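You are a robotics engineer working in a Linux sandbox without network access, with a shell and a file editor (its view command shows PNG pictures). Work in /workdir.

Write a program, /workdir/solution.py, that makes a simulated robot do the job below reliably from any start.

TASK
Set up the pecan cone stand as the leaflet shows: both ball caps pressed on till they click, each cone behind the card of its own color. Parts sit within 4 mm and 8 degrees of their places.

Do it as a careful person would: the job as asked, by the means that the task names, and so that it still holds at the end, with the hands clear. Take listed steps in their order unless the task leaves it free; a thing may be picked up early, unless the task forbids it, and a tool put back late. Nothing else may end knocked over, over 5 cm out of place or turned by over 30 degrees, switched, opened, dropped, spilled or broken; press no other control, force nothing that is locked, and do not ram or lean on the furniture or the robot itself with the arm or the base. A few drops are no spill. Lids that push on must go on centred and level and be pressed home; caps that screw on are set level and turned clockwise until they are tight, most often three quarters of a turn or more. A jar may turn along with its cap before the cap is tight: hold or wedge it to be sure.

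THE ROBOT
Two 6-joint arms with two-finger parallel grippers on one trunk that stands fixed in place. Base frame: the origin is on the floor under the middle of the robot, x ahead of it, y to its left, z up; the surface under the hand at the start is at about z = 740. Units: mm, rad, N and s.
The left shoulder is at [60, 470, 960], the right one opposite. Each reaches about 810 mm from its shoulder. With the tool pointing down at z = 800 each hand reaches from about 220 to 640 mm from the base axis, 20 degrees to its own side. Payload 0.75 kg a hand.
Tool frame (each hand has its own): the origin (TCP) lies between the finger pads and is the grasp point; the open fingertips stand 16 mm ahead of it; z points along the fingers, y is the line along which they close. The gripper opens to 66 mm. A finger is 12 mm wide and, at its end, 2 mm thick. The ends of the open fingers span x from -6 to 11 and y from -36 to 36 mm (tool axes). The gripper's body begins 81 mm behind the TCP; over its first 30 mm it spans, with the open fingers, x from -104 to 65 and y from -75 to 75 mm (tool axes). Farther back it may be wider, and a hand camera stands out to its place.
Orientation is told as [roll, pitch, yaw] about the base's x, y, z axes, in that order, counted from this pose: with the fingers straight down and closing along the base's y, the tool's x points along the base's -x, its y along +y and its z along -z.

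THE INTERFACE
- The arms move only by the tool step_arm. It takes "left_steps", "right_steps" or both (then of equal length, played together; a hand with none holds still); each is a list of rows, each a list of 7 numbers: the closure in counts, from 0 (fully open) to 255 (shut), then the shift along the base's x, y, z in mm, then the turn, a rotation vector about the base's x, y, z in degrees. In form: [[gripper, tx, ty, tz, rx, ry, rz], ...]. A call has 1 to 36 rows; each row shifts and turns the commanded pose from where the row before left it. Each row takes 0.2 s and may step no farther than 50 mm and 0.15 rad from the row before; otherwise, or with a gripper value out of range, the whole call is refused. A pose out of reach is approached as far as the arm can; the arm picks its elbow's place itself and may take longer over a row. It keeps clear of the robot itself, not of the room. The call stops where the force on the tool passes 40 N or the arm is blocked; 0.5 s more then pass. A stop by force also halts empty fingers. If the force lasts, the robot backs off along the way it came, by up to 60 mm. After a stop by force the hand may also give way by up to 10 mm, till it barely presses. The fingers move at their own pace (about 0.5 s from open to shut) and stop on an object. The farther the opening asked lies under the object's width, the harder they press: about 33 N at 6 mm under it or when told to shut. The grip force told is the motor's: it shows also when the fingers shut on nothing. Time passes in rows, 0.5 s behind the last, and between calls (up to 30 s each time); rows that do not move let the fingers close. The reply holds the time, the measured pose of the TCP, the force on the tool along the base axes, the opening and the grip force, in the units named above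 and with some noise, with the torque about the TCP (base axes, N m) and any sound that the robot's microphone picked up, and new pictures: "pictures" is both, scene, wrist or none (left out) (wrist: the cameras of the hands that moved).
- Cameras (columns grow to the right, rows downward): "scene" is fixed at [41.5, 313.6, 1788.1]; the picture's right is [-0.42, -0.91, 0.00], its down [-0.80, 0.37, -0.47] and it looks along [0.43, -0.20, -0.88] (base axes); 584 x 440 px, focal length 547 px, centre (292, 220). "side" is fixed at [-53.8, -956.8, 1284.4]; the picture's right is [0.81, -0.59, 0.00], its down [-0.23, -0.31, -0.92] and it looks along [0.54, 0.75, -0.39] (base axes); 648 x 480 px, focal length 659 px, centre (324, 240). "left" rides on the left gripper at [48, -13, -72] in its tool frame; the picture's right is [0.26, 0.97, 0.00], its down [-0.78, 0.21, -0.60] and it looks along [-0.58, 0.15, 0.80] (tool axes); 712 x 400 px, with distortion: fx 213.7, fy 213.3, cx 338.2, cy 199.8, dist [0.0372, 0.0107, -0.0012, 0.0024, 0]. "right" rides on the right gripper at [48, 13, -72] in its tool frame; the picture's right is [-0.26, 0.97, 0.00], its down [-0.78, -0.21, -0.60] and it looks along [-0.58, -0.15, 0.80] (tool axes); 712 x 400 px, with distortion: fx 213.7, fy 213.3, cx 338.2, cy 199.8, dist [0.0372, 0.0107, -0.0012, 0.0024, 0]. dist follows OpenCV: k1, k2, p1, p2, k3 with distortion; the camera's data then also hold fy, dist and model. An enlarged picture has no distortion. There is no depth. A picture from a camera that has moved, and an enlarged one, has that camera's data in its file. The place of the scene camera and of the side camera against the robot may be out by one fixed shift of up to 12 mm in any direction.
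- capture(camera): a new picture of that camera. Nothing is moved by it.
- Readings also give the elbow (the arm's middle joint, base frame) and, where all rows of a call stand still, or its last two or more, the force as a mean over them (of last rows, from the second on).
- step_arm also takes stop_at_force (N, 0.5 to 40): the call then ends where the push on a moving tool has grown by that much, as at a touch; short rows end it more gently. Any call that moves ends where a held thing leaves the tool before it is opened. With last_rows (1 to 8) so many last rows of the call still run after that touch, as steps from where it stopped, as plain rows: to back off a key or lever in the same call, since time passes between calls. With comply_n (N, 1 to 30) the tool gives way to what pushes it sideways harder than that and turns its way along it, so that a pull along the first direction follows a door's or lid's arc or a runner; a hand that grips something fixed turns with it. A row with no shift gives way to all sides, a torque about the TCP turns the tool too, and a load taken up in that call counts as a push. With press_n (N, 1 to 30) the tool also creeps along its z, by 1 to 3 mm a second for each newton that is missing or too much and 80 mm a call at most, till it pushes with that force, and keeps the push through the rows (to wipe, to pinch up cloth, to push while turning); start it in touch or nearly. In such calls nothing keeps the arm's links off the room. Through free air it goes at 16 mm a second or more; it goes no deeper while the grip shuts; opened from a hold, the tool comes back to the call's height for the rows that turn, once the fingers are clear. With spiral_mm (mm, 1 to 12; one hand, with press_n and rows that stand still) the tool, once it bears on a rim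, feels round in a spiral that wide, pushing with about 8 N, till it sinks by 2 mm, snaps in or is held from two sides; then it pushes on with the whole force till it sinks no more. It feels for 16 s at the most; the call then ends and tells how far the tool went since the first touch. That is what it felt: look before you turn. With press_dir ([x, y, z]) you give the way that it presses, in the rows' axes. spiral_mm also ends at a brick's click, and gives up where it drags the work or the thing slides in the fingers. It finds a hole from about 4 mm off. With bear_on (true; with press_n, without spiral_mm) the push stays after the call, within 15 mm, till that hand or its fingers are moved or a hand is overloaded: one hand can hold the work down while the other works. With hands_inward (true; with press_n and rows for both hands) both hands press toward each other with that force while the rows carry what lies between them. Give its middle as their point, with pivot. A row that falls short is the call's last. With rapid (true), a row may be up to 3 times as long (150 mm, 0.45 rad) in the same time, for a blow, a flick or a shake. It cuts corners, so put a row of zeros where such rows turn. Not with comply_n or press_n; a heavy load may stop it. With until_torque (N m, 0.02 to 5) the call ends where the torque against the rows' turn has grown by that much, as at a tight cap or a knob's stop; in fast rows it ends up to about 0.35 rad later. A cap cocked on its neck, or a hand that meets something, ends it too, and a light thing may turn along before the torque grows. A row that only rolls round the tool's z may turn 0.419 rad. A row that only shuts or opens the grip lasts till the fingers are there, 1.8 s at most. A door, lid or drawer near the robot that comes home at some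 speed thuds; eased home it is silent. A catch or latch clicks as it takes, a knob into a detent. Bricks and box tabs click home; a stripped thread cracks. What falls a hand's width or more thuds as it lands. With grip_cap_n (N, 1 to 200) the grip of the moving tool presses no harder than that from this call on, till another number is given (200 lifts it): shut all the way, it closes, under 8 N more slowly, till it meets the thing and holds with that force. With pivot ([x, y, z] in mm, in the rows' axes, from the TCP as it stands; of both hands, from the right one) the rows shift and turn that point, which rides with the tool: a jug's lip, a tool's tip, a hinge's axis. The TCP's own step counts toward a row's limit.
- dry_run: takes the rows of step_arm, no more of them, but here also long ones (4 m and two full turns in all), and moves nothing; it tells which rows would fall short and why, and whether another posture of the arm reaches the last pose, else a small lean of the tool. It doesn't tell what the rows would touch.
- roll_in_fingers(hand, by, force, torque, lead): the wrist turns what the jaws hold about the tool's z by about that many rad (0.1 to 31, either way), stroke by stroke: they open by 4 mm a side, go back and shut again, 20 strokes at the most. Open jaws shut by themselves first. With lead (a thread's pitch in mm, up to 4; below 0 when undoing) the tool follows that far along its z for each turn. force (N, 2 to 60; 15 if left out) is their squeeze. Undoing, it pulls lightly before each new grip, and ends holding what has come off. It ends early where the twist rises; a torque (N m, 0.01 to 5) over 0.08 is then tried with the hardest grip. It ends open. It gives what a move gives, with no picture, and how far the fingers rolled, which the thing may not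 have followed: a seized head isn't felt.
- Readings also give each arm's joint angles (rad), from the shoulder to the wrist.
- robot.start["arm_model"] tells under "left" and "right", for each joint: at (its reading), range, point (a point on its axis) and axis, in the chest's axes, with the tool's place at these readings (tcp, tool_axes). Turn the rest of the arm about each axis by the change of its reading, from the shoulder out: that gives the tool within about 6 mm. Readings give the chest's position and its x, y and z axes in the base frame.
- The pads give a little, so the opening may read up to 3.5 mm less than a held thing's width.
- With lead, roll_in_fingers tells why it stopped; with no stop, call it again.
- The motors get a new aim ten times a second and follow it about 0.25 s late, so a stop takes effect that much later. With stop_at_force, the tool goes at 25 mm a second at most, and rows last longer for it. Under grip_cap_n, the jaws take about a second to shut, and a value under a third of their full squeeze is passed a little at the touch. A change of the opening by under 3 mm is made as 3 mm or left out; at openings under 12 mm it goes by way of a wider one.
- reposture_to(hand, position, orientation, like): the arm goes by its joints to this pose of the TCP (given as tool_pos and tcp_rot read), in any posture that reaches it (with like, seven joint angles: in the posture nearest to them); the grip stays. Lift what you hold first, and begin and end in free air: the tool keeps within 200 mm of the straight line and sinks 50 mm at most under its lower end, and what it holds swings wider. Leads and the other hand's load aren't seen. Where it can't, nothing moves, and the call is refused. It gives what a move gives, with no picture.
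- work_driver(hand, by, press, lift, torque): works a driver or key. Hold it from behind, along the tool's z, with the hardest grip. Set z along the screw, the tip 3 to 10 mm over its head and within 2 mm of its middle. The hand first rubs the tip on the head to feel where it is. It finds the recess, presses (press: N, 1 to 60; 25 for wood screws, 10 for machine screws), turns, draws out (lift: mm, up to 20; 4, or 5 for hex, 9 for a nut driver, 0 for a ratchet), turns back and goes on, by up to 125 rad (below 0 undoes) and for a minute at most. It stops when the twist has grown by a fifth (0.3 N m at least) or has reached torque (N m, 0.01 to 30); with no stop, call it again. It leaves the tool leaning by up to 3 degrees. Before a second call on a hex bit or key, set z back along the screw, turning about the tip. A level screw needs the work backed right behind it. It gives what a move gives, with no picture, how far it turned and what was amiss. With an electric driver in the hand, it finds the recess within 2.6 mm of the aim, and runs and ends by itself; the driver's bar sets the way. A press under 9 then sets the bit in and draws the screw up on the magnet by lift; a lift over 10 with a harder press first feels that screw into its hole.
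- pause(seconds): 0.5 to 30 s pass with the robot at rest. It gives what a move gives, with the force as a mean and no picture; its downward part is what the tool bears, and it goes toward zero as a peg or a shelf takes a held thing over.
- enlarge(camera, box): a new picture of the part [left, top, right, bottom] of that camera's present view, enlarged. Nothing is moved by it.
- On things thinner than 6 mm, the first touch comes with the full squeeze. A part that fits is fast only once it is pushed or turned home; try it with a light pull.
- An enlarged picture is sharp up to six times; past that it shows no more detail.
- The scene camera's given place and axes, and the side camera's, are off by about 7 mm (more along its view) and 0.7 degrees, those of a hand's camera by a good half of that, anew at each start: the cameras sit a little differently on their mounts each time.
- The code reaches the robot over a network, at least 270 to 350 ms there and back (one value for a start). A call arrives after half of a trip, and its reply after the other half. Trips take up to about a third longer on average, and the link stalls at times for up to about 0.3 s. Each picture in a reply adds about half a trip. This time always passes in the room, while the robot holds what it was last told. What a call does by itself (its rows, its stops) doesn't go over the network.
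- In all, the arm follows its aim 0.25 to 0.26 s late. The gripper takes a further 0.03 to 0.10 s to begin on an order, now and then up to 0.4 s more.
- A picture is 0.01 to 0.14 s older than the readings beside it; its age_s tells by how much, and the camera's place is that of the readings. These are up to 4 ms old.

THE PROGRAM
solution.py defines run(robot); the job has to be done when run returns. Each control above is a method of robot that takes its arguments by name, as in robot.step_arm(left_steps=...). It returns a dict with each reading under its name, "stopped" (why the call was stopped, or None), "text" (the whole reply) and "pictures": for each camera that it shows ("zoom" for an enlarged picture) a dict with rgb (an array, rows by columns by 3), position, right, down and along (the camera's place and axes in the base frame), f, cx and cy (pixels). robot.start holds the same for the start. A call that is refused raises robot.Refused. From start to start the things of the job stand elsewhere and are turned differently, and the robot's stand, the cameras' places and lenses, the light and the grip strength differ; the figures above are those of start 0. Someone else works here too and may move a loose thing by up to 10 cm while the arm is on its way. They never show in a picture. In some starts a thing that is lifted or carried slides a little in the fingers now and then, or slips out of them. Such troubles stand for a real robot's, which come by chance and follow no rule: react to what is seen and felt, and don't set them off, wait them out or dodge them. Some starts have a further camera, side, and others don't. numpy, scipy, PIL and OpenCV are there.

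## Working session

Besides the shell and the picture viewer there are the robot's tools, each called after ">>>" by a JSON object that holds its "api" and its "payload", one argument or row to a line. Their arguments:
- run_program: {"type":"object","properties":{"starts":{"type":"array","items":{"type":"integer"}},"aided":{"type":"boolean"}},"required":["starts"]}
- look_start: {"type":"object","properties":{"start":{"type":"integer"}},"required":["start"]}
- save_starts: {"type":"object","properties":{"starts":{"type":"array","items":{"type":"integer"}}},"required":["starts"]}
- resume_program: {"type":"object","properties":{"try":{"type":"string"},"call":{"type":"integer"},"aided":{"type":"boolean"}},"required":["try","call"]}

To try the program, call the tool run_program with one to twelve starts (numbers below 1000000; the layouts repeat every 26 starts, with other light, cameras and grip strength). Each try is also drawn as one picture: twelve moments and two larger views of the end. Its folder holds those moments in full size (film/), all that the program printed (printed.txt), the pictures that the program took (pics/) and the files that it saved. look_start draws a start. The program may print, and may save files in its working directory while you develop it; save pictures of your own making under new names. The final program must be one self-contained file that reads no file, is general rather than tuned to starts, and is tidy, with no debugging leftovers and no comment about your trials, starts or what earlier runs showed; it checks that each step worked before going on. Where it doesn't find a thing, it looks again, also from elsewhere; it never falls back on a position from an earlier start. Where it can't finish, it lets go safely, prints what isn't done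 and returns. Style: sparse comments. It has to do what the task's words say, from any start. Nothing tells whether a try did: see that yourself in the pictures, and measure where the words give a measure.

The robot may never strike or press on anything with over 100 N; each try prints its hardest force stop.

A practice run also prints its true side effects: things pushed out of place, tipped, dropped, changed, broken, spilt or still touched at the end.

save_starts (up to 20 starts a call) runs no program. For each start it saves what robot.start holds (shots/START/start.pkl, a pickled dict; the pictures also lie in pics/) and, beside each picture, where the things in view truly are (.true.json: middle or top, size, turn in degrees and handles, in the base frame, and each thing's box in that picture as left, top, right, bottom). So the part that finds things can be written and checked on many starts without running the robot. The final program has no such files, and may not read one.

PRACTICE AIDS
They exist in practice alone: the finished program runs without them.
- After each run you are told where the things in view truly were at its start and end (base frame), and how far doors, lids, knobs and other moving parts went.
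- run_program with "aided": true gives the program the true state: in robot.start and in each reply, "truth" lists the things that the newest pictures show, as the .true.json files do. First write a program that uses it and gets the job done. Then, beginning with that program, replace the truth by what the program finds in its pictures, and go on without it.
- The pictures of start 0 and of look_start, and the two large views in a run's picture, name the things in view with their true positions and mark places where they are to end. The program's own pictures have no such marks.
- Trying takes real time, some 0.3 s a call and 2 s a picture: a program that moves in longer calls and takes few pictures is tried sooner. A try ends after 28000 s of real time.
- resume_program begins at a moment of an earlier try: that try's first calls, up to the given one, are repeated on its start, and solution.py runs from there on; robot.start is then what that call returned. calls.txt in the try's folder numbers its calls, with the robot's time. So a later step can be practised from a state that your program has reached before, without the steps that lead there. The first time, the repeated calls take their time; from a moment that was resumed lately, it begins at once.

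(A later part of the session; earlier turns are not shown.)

```bash
cd /workdir && cat src/g_motion.py
```

```text
# ---------------------------------------------------------------- getting about

CALIBRATION_VIEWS = (((420, -300, 960), 0, 0, 0), ((430, -250, 960), 90, 0, 0), ((430, -250, 960), -70, 0, 0),
                     ((450, -120, 960), -30, 30, 50), ((330, -120, 950), 50, 0, 0), ((400, -80, 950), 50, 35, 50),
                     ((300, -100, 950), 140, 20, 50), ((330, -330, 980), 20, 35, 30), ((400, -200, 960), 30, 30, 80),
                     ((380, -150, 980), -20, 15, 0), ((450, -200, 990), 110, 25, 20), ((350, -220, 970), 60, 40, 30))


def pointing(position, yaw=0.0, lean=0.0, toward=0.0):
    """A tool pose: fingers down, turned by yaw, then leaning toward a heading; in degrees."""
    return pose(rot(rz(rad(toward)) @ -Y * rad(lean)) @ rz(rad(yaw)) @ DOWN, position)


def grown_way(start, goal, clear):
    """A way through the joints' space, found by growing a tree of clear moves from either end; or None."""
    rng = np.random.default_rng(0)
    trees = [[start]], [[goal]]
    nearest = lambda tree, q: min(tree, key=lambda way: norm((way[-1] - q) * SWEEP))
    for k in range(1200):
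        toward = start + (goal - start) * rng.random(6) + rng.normal(size=6) * 0.45 - [0, 0.4, 0, 0, 0, 0]
        toward = np.clip(toward, LOW + 0.05, HIGH - 0.05)
        way = nearest(trees[k % 2], toward)
        q = way[-1] + (toward - way[-1]) * min(1, rng.uniform(30, 150) / norm((toward - way[-1]) * SWEEP))
        if clear(way[-1], q):
            trees[k % 2].append(way + [q])
            rest = nearest(trees[1 - k % 2], q)
            if clear(q, rest[-1]):
                way = (way + [q] + rest[::-1])[::-1 if k % 2 else 1]
                short = way[:1]
                while len(way) > 1:
                    way = way[next(i for i in range(len(way) - 1, 0, -1) if i == 1 or clear(way[0], way[i])):]
                    short.append(way[0])
                return short
    return None


class Cell(Scene):
    """The scene, with ways through it for the arms."""

    def __init__(self, robot):
        super().__init__(robot)
        self.table = body(0.0, 0.0, slices(((0, 1200), (-1200, 900), (600, TABLE))), pitch=5000)
        # the robot's own platform, and what lies to both sides of the work
        self.bounds = [body(margin, 0.0, slices(limits), pitch=5000) for margin, limits in (
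            (5.0, ((-300, PLATFORM), (-700, 700), (600, 835))), (-20.0, ((-300, 1200), (590, 900), (600, 2000))),
            (5.0, ((200, 1200), (-1200, -590), (600, 860))))]
        self.parks = {}

    def other(self, arm):
        return next(a for a in self.arms.values() if a is not arm)

    def room(self, arm, q, width, others, limit, load=None):
        """The least room, beyond their margins, between others and the arm at q with a load (shape and grip)."""
        T = arm.place(arm.ghosts, q, width)
        moving = arm.ghosts + ([Thing("load", T=T @ load[1], shape=load[0])] if load else [])
        apart = norm(np.array([m.middle for m in moving])[:, None] - [o.middle for o in others], axis=2)
        apart -= np.add.outer([m.shape.radius for m in moving], [o.shape.radius for o in others])
        for i, k in zip(*np.nonzero(apart < limit + 30)):
            margin = moving[i].margin + others[k].margin
            limit = min(limit, gap(moving[i], others[k], limit + margin) - margin)
        return limit

    def obstacles(self, *without):
        return [t for t in self.things if t not in without] + self.bounds + [self.table]

    def above(self, arm, q, height, inward=0):
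        """The readings with the tool raised from where it is at q, and drawn in toward the shoulder."""
        T = arm.place(arm.ghosts, q, arm.width)
        T[2, 3] = max(T[2, 3], height)
        toward = unit((shoulder(arm.side) - T[:3, 3]) * [1, 1, 0])
        ways = (arm.solve(pose(p=toward * d) @ T) for d in range(inward, inward + 200, 20))
        return next((way for way in ways if way is not None), q)

    def route(self, arm, goal, apart):
        """Joint readings to pass through on a clear way to goal, or None; there the arms are so far apart."""
        load = arm.held and (arm.held.shape, arm.grip)
        others = self.obstacles(arm.held) + self.other(arm).bodies
        room = lambda q, limit: self.room(arm, q, arm.width, others, limit, load)
        if self.room(arm, goal, arm.width, self.other(arm).bodies, apart, load) < apart:
            return None
        ends = [(q, room(q, 25)) for q in (arm.q, goal)]

        @cache
        def clear(a, b):
            a, b = np.array(a), np.array(b)
            length, gone = norm((b - a) * SWEEP), 0
            while gone < length:
                q = a + (b - a) * gone / length
                need = min(20, *(min(r - 2, 10) + 0.08 * norm((q - end) * SWEEP) for end, r in ends))
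                spare = room(q, need + 40) - need
                if spare < 0:
                    return False
                gone += spare + max(need, 5) * 0.7
            return True

        options = [[arm.q, goal]]
        for height in (830, 880, 930, 990, 1050, 1110):
            a, b = (self.above(arm, q, height) for q in (arm.q, goal))
            for inward in (0, 100, 200):
                via = [self.above(arm, q, height, inward) for q in (arm.q, goal)]
                options += [[arm.q, *some, goal] for some in (via[:1], via[1:], via, [a, *via, b])]
        for option in sorted(options, key=lambda o: norm(np.diff(o, axis=0) * SWEEP, axis=1).sum()):
            if all(clear(tuple(a), tuple(b)) for a, b in zip(option, option[1:])):
                return option
        return grown_way(arm.q, goal, lambda a, b: clear(tuple(a), tuple(b))) if apart < 10 else None

    def travel(self, arm, T, giving_way=True):
        """Takes the tool to T by a clear way; the other arm makes room if it has to."""
        if not arm.aim_known:
            arm.reset_aim()
        far = norm(T[:3, 3] - arm.T[:3, 3]) > 80
        if far:
            arm.bias = np.zeros(6)
            arm.update()
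        goal = arm.solve(T)
        if goal is None:
            raise Trouble(f"out of the {arm.name} arm's reach")
        route = self.route(arm, goal, 30 if giving_way else 2)
        if route is None and giving_way:
            self.park(self.other(arm))
            route = self.route(arm, goal, 2)
        if route is None:
            raise Trouble(f"no clear way for the {arm.name} arm")
        arm.sweep(route)
        if far:
            arm.reset_aim()

    def park(self, arm):
        self.travel(arm, self.parks[arm.name], giving_way=False)

    def parking_places(self, arm):
        """Poses out of the way, those first that hide least of the table from the fixed cameras."""
        P = WORK_MIDDLE + np.c_[np.mgrid[-280:281:40, -480:481:40].reshape(2, -1).T, np.zeros(15 * 25)]
        places = []
        for heading in (-70, -40, -10, 20, 50) if arm.side > 0 else (-5, -25, -45):
            T = pointing(shoulder(arm.side) + rz(rad(heading)) @ [270, 0, 110], heading)
            arm.place(arm.ghosts, arm.solve(T), OPEN)
            hidden = sum((~in_sight(eye[:3, 3], P, arm.ghosts)).mean() * (1 if name == "scene" else 0.3)
                         for name, eye in self.fixed.items())
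            places.append((hidden + 0.0002 * arm.side * heading, T))
        return [T for _, T in sorted(places, key=lambda place: place[0])]

    def overview(self, camera):
        views = [self.snap(camera, round_about(np.array([500, y, TABLE]), (260, 200))) for y in (300, 20, -270)]
        for view in views:
            view.doubt = (12.0, 0.5)
        return views

    def survey(self):
        """Finds the kit, and calibrates the cameras and the arms on it."""
        places = {name: self.parking_places(arm) for name, arm in self.arms.items()}
        views = []
        for turn in (1, 0):
            self.parks = {name: some[0 if turn else -1] for name, some in places.items()}
            for name, arm in self.arms.items():
                self.travel(arm, self.parks[name])
            views += self.overview("scene")
            self.gather(views[-3:])
            if len(self.lost) < 4:
                break
        if len(self.lost) > 9:
            raise Trouble("the kit isn't to be seen")
        self.parks = {name: some[0] for name, some in places.items()}
        views = self.calibrate(views)
        self.find_edge(views)
        for thing in [t for t in self.things if t.on is None]:
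            traces = [Trace(view, self.family(thing), self.things) for view in views]
            if quality(traces, thing) < (0.4 if thing.kind == "leaflet" else 0.67):
                self.lose(thing, fallen=False)
        self.gather(views)
        if self.wanted():
            self.look_about([view for camera in self.fixed for view in self.overview(camera)])
        return True

    def wanted(self):
        return [group[0] for group in self.lost if group[0].kind != "leaflet"]

    def look_about(self, views, turn=0):
        """Seeks lost parts in the fixed cameras' views, then with the hands' cameras, first where they last were."""
        self.gather(views)
        spots = [np.array([x, y, TABLE]) for x in (340, 520, 700) for y in (-390, -130, 130, 390)]
        spots += [np.r_[thing.middle[:2], TABLE] for thing in self.wanted() if thing.fallen]
        taken = []
        while self.wanted() and spots:
            spot = spots.pop(np.argmin([norm(spot - self.wanted()[0].middle) for spot in spots]))
            arm = self.arms["left" if spot[1] > 0 else "right"]
            ahead = unit((spot - shoulder(arm.side)) * [1, 1, 0])
            heading = deg(np.arctan2(ahead[1], ahead[0]))
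            lean = np.clip((norm(spot - shoulder(arm.side)) - 420) / 10, 0, 30)
            with suppress(Trouble):
                if not arm.held:
                    arm.set_fingers(OPEN)
                self.travel(arm, pointing(spot - (40 + 5 * lean) * ahead + 240 * Z, heading + turn, lean, heading))
                close = self.snap(arm.name, round_about(spot, 150))
                self.fit([close], {})
                taken.append(close)
                self.gather([close, *(view for view in views if view.inside(view.project(spot)[0]))], spot, (160, 190))
        for group in [group for group in self.lost if group[0].fallen and group[0].shape.lines and taken]:
            sure, T = detect_askew(taken + views, group, self.things)
            if sure > 0.85:
                self.find_at(group, T, taken)

    def calibrate(self, views):
        fits = {name: Calibration(arm) for name, arm in self.arms.items()}
        freedoms = [*fits.values(), Freedom(self.things, sliding(15, 0.8), WORK_MIDDLE)]
        freedoms += [self.freedom(thing, 5) for thing in self.things if thing.on is None]
        marks = [t for t in self.things if t.kind != "leaflet"]
        freedoms.append(Freedom(views, spread(9, 0.7), views[0].eye))
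        traces = [Trace(view, marks) for view in views]
        doubt = refine(traces, freedoms, (5, 4, 3))
        for k, (name, arm) in enumerate(self.arms.items()):
            fit, own = fits[name], slice(k * len(ERRORS), (k + 1) * len(ERRORS))
            for (x, y, z), yaw, lean, toward in CALIBRATION_VIEWS:
                if len(fit.readings) == 8:
                    break
                position = x, y if arm.side > 0 else 80 - y, z
                try:
                    self.travel(arm, pointing(position, arm.side * yaw, lean, arm.side * toward))
                except Trouble:
                    continue
                view = self.snap(name, apply(self.lens(name).T, [(-100, -93, 100), (110, 30, 100)]))
                J, expected = fit.slopes(arm.q), view.T
                S = J @ doubt[own, own] @ J.T + spread(2.5, 0.5) ** 2 + spread((12, 12, 0), 0) ** 2 * (not fit.readings)
                free = Freedom([view] + view.screens, 1.3 * np.linalg.cholesky(S), view.eye)
                search([Trace(view, marks)], free, 1500)
                trace = Trace(view, marks)
                refine([trace], [free], (5, 4, 3, 2))
                if support([trace]) > 0.55:
                    eye = expected[:3, 3]
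                    freedoms.append(Freedom([view], spread(0.4, 0.08), eye, untwist(view.T @ inv(expected), eye)))
                    fit.readings[view] = arm.q
                    traces.append(trace)
                    doubt = refine(traces, freedoms, (3, 2))
            self.park(arm)
            if len(fit.readings) < 5:
                raise Trouble(f"the {name} arm couldn't be calibrated")
        for camera in self.fixed.keys() - {"scene"}:
            some = [Trace(view, marks) for view in self.overview(camera)]
            free = Freedom([trace.view for trace in some], spread(10, 0.7), self.fixed[camera][:3, 3])
            search(some, free, 1500)
            refine(some, [free], (5, 4, 3, 2))
            if support(some) > 0.6:
                freedoms.append(free)
                traces += some
        views = [trace.view for trace in traces]
        refine([Trace(view, marks) for view in views], freedoms, (3, 2, 2))
        self.fixed = {view.camera: view.T for view in views if view.camera in self.fixed}
        return views
```

```bash
cd /workdir && cat src/i_skill.py
```

```text
# ---------------------------------------------------------------- handling

# how far the hand may run ahead of a thing that it slides
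LEAD = np.array([7, 7, 0, 0, 0, rad(5)])


def surroundings(thing, margin):
    P = apply(thing.T, np.vstack(thing.shape.corners))
    return np.array(slices(np.c_[P.min(0) - margin, P.max(0) + margin]))


class Handler(Planner):
    """Takes things up, passes them on, slides them and lays them down."""

    def sight(self, cameras, P, focus, thorough=False):
        for thing, sure in zip(focus, self.look(cameras, P, focus, thorough)):
            if sure < 0.45:
                raise Trouble(f"the {thing} isn't to be seen where it should be")

    def make_sure_of(self, thing, arm, point):
        """Has a close look at a thing that is about to be taken at a point, and at its neighbours."""
        close = self.snap(arm.name, np.vstack([round_about(point, 65), surroundings(thing, 25)]))
        sure, = self.fit([close], {thing: 5})
        wide = [self.snap(camera, round_about(thing.middle, 210)) for camera in self.fixed]
        for moved in self.review([close, *wide], thing):
            raise Trouble(f"the {moved} isn't where it was")
        if sure < 0.45:
            raise Trouble(f"the {thing} isn't to be seen where it should be")

    def line_up(self, arm, target, points, tolerance, onward=10, look=None):
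        """Brings points that ride with the tool over their places; look, on the way, puts the target right."""
        for attempt in range(6):
            arm.descend(target(), onward, (0.7, 0.45, 0.33)[min(attempt, 2)])
            miss = arm.miss(target(), points)
            if look and attempt == 0:
                look()
            elif norm(miss[:, :2], axis=1).max() < tolerance * (1 + 0.2 * attempt) and abs(miss[:, 2]).max() < 1.5:
                return

    def grasp(self, arm, thing, hold, grips):
        arm.set_fingers(grips.opening)
        above = lambda: raised(thing.T @ hold, grips.rise)
        self.travel(arm, above())
        self.make_sure_of(thing, arm, apply(thing.T @ hold, TIP))
        goal = aim = raised(thing.T @ hold, -grips.sink)
        leeway = {"sign": 1.7, "cone": 1.4}.get(thing.kind, 1.0)
        for tolerance in (2.2, 3, 4):
            self.line_up(arm, above, [TIP], leeway, grips.rise)
            arm.move(aim, speed=8)
            miss = arm.miss(goal, TIP)
            if norm(miss) < tolerance * leeway:
                if thing.shape.radius > 100:
                    # the fingers wouldn't notice if a long thing had been moved along itself meanwhile
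                    self.make_sure_of(thing, arm, apply(arm.T, TIP))
                return self.shut_on(arm, thing, hold, grips)
            if norm(miss) > 7 * leeway:
                break
            aim = at(*np.clip(0.5 * miss, -2.5, 2.5)) @ goal
            arm.move(above(), speed=10)
        raise Trouble(f"the fingers don't get down round the {thing}")

    def shut_on(self, arm, thing, hold, grips):
        if arm.load > 8 and not grips.sink:
            arm.move(raised(arm.T, 1.5))
        slip = untwist(inv(arm.T) @ thing.T @ hold, TIP) * [1, 0, 1, 0, 1, 0]
        arm.set_fingers(0, grips.force)
        if not max(grips.width - 4.5, 0.2) < arm.width < grips.width + 3:
            raise Trouble(f"the fingers missed the {thing}")
        arm.grips, arm.least_width = grips, 0.7 * arm.width - 0.2
        arm.hold(thing, twist(slip, TIP) @ inv(hold))

    def take(self, arm, thing, hold, grips, tip=UPRIGHT):
        thing.berths = [thing.T]
        self.grasp(arm, thing, tip @ hold, grips)
        arm.hold(thing, arm.grip @ tip)
        arm.move(raised(arm.T, 13), speed=4)
        arm.move(raised(arm.T, grips.rise - 10), speed=10)

    def let_go(self, arm):
        arm.held = None
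        arm.set_fingers(arm.grips.opening)
        arm.move(raised(arm.T, arm.grips.rise), speed=10)

    def shift(self, thing, grips, plan):
        """Takes a thing to the stop that a plan gives, if there is one; tells whether there was."""
        cost, arm, hold, stop = plan
        if cost < np.inf:
            self.take(arm, thing, hold, grips)
            self.lay(arm, stop)
        return cost < np.inf

    def held_stances(self, arm, poses, rise, extra):
        grips = copy(arm.grips)
        grips.poses, grips.costs = inv(arm.grip)[None], np.zeros(1)
        return Stances(self, arm, arm.held, poses, grips, max(rise, grips.rise), extra)

    def best_stance(self, arm, poses, rise, extra=0.0):
        """Of these poses for the held thing and of the turns that leave it looking the same, takes the handiest."""
        stances = self.held_stances(arm, poses, rise, extra)
        if stances.least() == np.inf:
            raise Trouble(f"the {arm.held} sits awkwardly in the fingers")
        p = stances.best.argmin()
        arm.hold(arm.held, inv(stances.hold(p, 0)))
        return poses[p]

    def watch_held(self, arm, P, others=(), play=3, thorough=False):
        self.sight([arm.name, *self.fixed], P, dict.fromkeys([arm.held, *others], play), thorough)

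    def lay(self, arm, T):
        thing = arm.held
        self.best_stance(arm, [T], 0)
        tool = lambda height: raised(T, height) @ inv(arm.grip)
        self.travel(arm, tool(25))
        P = surroundings(Thing(thing.kind, T=T), 35)
        self.watch_held(arm, P)
        self.line_up(arm, lambda: tool(12), [TIP], 2.0)
        arm.move(tool(-2), speed=4)
        thing.T, thing.on = T, None
        for under in self.all(thing.kind):
            if norm(T[:3, 3] - raised(under.T, 10)[:3, 3]) < 15 and T[2, 3] > under.T[2, 3] + 5:
                thing.sit(under, inv(under.T) @ raised(at(*T[:2, 3], TABLE, yaw_of(T)), 10), sliding(1.5, 0.8))
        self.let_go(arm)
        self.sight([arm.name], P, {thing: 5})

    def find_hole(self, arm):
        """The way that the hole of a held cap faces, in the tool's axes; the other hand may look at its far side."""
        other, s, cameras = self.other(arm), arm.side, [arm.name]
        expected, shown = arm.held.facing @ arm.T[:3, :3], pointing((410, -62 * s, 1010), 90 * s, 60, 90 * s)
        for roll in [None] + [0, 90, 180, 240] * bool(expected[2] >= 0.3 * norm(expected)):
            if roll is not None:
                self.travel(arm, shown @ at(yaw=rad(roll * s)), giving_way=not roll)
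                self.travel(other, pointing((375, 35 * s, 1045), -80 * s, 30, -80 * s), giving_way=False)
                cameras = self.lenses
            views = [self.snap(camera, surroundings(arm.held, 25)) for camera in cameras]
            self.fit(views, {arm.held: 3})
            contrast, way = max((hole_of(view, arm.held) for view in views), key=lambda hole: hole[0])
            if contrast > 0.35:
                return way @ arm.T[:3, :3]
        # a hole that shows from no side lies under a pad
        return expected if roll is None else Y

    def right_cap(self, cap, _):
        """Takes up a cap that may have rolled, and lays it down with its hole as far down as the arm can turn it."""
        starts = self.starts(cap)
        for some in starts:
            _, closing, approach = np.moveaxis(cap.facing @ (cap.T @ some.holds)[..., :3, :3], -1, 0)
            some.add_cost(4 * abs(closing) + 3 * np.arccos(np.clip(approach, -1, 1)))
        best = min(starts, key=Stances.least)
        if best.least() == np.inf:
            return False
        arm = best.arm
        self.take(arm, cap, best.hold(0, best.best.argmin()), best.grips)
        hole = self.find_hole(arm)
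        self.park(self.other(arm))
        poses, extra = (some[::12][:40] for some in self.free_spots(cap))
        for R in sorted(best.grips.poses[:, :3, :3], key=lambda R: R[2] @ hole):
            arm.hold(cap, pose(R.T, apply(arm.grip, cap.shape.middle) - R.T @ cap.shape.middle))
            if self.held_stances(arm, poses, 0, extra).least() < np.inf:
                break
        self.lay(arm, self.best_stance(arm, poses, 0, extra))
        facing = arm.T[:3, :3] @ hole
        cap.facing = facing if facing[2] > -np.cos(rad(20)) else None
        return True

    def back_off(self, arm):
        """Gets a hand clear of what it was working on; it keeps what it has lifted."""
        thing = arm.held
        if arm.has_dropped:
            self.lose(thing)
            arm.held = None
        elif thing and thing.kind in SLIDES and thing.T[2, 3] < TABLE + 4:
            thing.T, thing.on, arm.held = at(*thing.T[:2, 3], TABLE, yaw_of(thing.T)), None, None
        if arm.closure == 255 and not arm.held:
            arm.set_fingers(arm.width + 8)
        if arm.T[2, 3] < 1000:
            arm.sweep([arm.q, self.above(arm, arm.q, arm.T[2, 3] + 45)], speed=8)

    def recover(self, attempt):
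        """Gets both hands out of the way, and looks where everything is."""
        arms = sorted(self.arms.values(), key=lambda arm: arm.held is not None)
        for arm in arms:
            self.back_off(arm)
        for arm in 2 * arms:
            with suppress(Trouble):
                if arm.has_dropped:
                    self.back_off(arm)
                self.park(arm)
        while attempt in (2, 5) and any(t.fallen for t in self.things):
            self.lose(next(t for t in self.things if t.fallen))
        views = [view for camera in (["scene"] if attempt % 2 else self.fixed) for view in self.overview(camera)]
        turn = (0, 70, -70)[attempt % 3]
        self.look_about(views, turn)
        if self.review(views):
            self.look_about(views, turn)

    def relay(self, thing, starts, ends, tip=UPRIGHT):
        """Takes a thing up and hands it to the other arm, if that gets it to its end; tells whether it does."""
        cost, arm, hold, meeting, holds = self.by_hand(thing, starts, ends)
        if cost < np.inf:
            self.take(arm, thing, hold, starts[0].grips, tip)
            self.hand_over(arm, meeting, holds)
        return cost < np.inf

    def hand_over(self, giver, T, holds):
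        """Takes the held thing to T, where the other hand takes it over."""
        thing, taker, grips = giver.held, self.other(giver), giver.grips
        given, taken = holds
        turn = min(grips.turns, key=lambda turn: norm(turn @ inv(giver.grip) - given))
        giver.hold(thing, giver.grip @ inv(turn))
        self.travel(giver, T @ inv(giver.grip))
        taker.set_fingers(LIFTS[thing.kind].opening)
        before = lambda: backed(thing.T @ taken, 45)
        self.travel(taker, before(), giving_way=False)
        P = round_about(thing.middle, 130)
        self.sight([taker.name, giver.name], P, {thing: 3})
        self.line_up(taker, before, [TIP], 1.5)
        taker.move(thing.T @ taken, speed=8)
        with suppress(Trouble):
            # this is stopped if it pulls the thing out of the giver's fingers, which does no harm
            taker.set_fingers(0, LIFTS[thing.kind].force)
        self.shut_on(taker, thing, taken, LIFTS[thing.kind])
        giver.held, thing.rest = None, 0
        giver.set_fingers(grips.opening)
        giver.move(backed(giver.T, 60), speed=12)
        self.park(giver)

    def slide(self, thing, way):
        """Slides a thing along as much of the way as one hold allows; tells whether there is one."""
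        grips = SLIDES[thing.kind]
        options = self.stances(thing, way, grips)
        while True:
            costs = np.array([stances.best for stances in options])
            lasting = np.isfinite(costs.cumsum(1))
            gains = np.where(lasting, 1 - 0.25 * np.minimum(costs, 3), 0).sum(1)
            k, g = np.unravel_index(gains.argmax(), gains.shape)
            count = lasting[k, :, g].sum()
            if count < 2:
                return False
            if all(options[k].confirm(p, g) for p in range(count)):
                break
        arm = options[k].arm
        self.grasp(arm, thing, grips.poses[g], grips)
        lead = np.zeros(6)
        for first in range(1, count, 3):
            part = way[first:min(first + 3, count)]
            arm.move(*(twist(lead, T[:3, 3]) @ T @ inv(arm.grip) for T in part), speed=8)
            self.set_level(arm, thing)
            lead = np.clip(0.5 * lead + 0.7 * untwist(part[-1] @ inv(thing.T), thing.T[:3, 3]), -LEAD, LEAD)
        arm.move(arm.T)
        thing.on = None
        self.let_go(arm)
        self.sight([arm.name, "scene"], surroundings(thing, 20), {thing: 5})
        return True

    def set_level(self, arm, thing):
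        """Looks where a thing has got to that is held but lies on the table."""
        thing.T, thing.on, arm.held = at(*thing.T[:2, 3], TABLE, yaw_of(thing.T)), None, None
        self.sight([arm.name, "scene"], surroundings(thing, 20), {thing: 10})
        arm.hold(thing, inv(arm.T) @ thing.T)
```

```bash
cd /workdir && python3 -m pyflakes solution.py 2>&1 | head; grep -n '#' solution.py | cut -c1-150; grep -n 'print(\|open(\|pickle\|imwrite\|truth' solution.py
```

```text
python3.13: No module named pyflakes
14:# ---------------------------------------------------------------- geometry
113:# ---------------------------------------------------------------- shapes
124:        # edge columns: point, tangent, normal of face one and of face two, spacing, face one is brighter
126:        # outline columns: point on the axis, radius, slope, spacing
280:# ---------------------------------------------------------------- the kit
372:# the ways in which things lie on the table, the usual one first, each with the turn (degrees) that changes nothing
380:# a blank patch of the face (x and z), where there would be print if the thing were upside down
382:# the flat parts that something may fall on
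390:        # what it sits on or in, its place there, and the spread of its pose about that place and a pivot
393:        # its place in the rack, whether it has clicked onto a peg, and the tones in which it has shown
395:        # which of its rests it is in, whether it lies loosely as it fell, and the poses that it may have fallen into
397:        # for a cap that may have rolled: the way its hole faces, or zero while that is unknown
425:# ---------------------------------------------------------------- vision
910:    # what falls may knock a cap away
1018:# ---------------------------------------------------------------- arms
1026:# how far each joint trails its aim (rad): by the weights' levers, by torque (N m), by friction that grows with load
1031:# how far a joint goes before its friction is taken to have turned, and before it trails steadily
1034:# spread of what calibration finds: joint offsets, flex of shoulder and elbow, the camera's mount, height
1130:        # the thing in the fingers, its pose in the tool's frame, the kind of hold, and the least opening with it
1132:        # for each joint: what it trails beyond the model when it goes back and forth, and the way it last went
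1303:# ---------------------------------------------------------------- what is where
1308:# the robot's platform reaches this far forward; with the pedestals of the arms, it hides some of the table
1364:        # each thing that has yet to be found, with those that sit on it
1540:# ---------------------------------------------------------------- getting about
1582:        # the robot's own platform, and what lies to both sides of the work
1790:# ---------------------------------------------------------------- holds
1805:        # to get hold of something very thin, the fingertips have to go on down till they touch what it lies on
1832:# a sign that stands far off, across the arms' way, is tipped into the fingers by a hand that leans over it
1836:# what has toppled is taken by its edges or its pegs
1849:# further holds, good enough to get a thing out from among others
1941:# ---------------------------------------------------------------- plans
1948:        # tool poses at which something went wrong in the present step
2061:                # set off to one side, so that the fingers can't catch both
2105:# ---------------------------------------------------------------- handling
2107:# how far the hand may run ahead of a thing that it slides
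2157:                    # the fingers wouldn't notice if a long thing had been moved along itself meanwhile
2243:        # a hole that shows from no side lies under a pad
2323:            # this is stopped if it pulls the thing out of the giver's fingers, which does no harm
2366:# ---------------------------------------------------------------- the job
2368:# for each kind: how deep it goes onto or into its place, how well it has to be lined up, and its play when there
2376:# the cones leave no room for the hand right above a card, so it goes in leaning forward, till the slot has pried it
2377:# somewhat upright in the fingers, and drops the last bit
2379:# the parts that may be laid elsewhere when they are in the way
2665:            # if the hand has gone deeper than the cap can, the fingers have slid
2668:            # a cap that is half way down its peg rights itself when it is let go
1918:def footprint(thing, poses):
2054:        prints = footprint(thing, poses)
2063:                clear = floor_room(footprint(thing, tops), keep_clear) > 10
2077:        prints = footprint(thing, poses)
2451:        overhang = self.edge - footprint(self.base, poses)[..., 0].min(1)
2473:        prints = footprint(self.base, way[1:])
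2595:            return np.where(footprint(thing, poses)[..., 0].min(1) > PLATFORM + 65, 3 * costs, np.inf)
2760:                print(f"{trouble}; looking again")
2789:            print(f"the {place.name} seems out of place")
2817:        print(f"giving up: {trouble}")
2821:    print("not done: " + ", ".join(undone) if undone else "the stand is set up")
```

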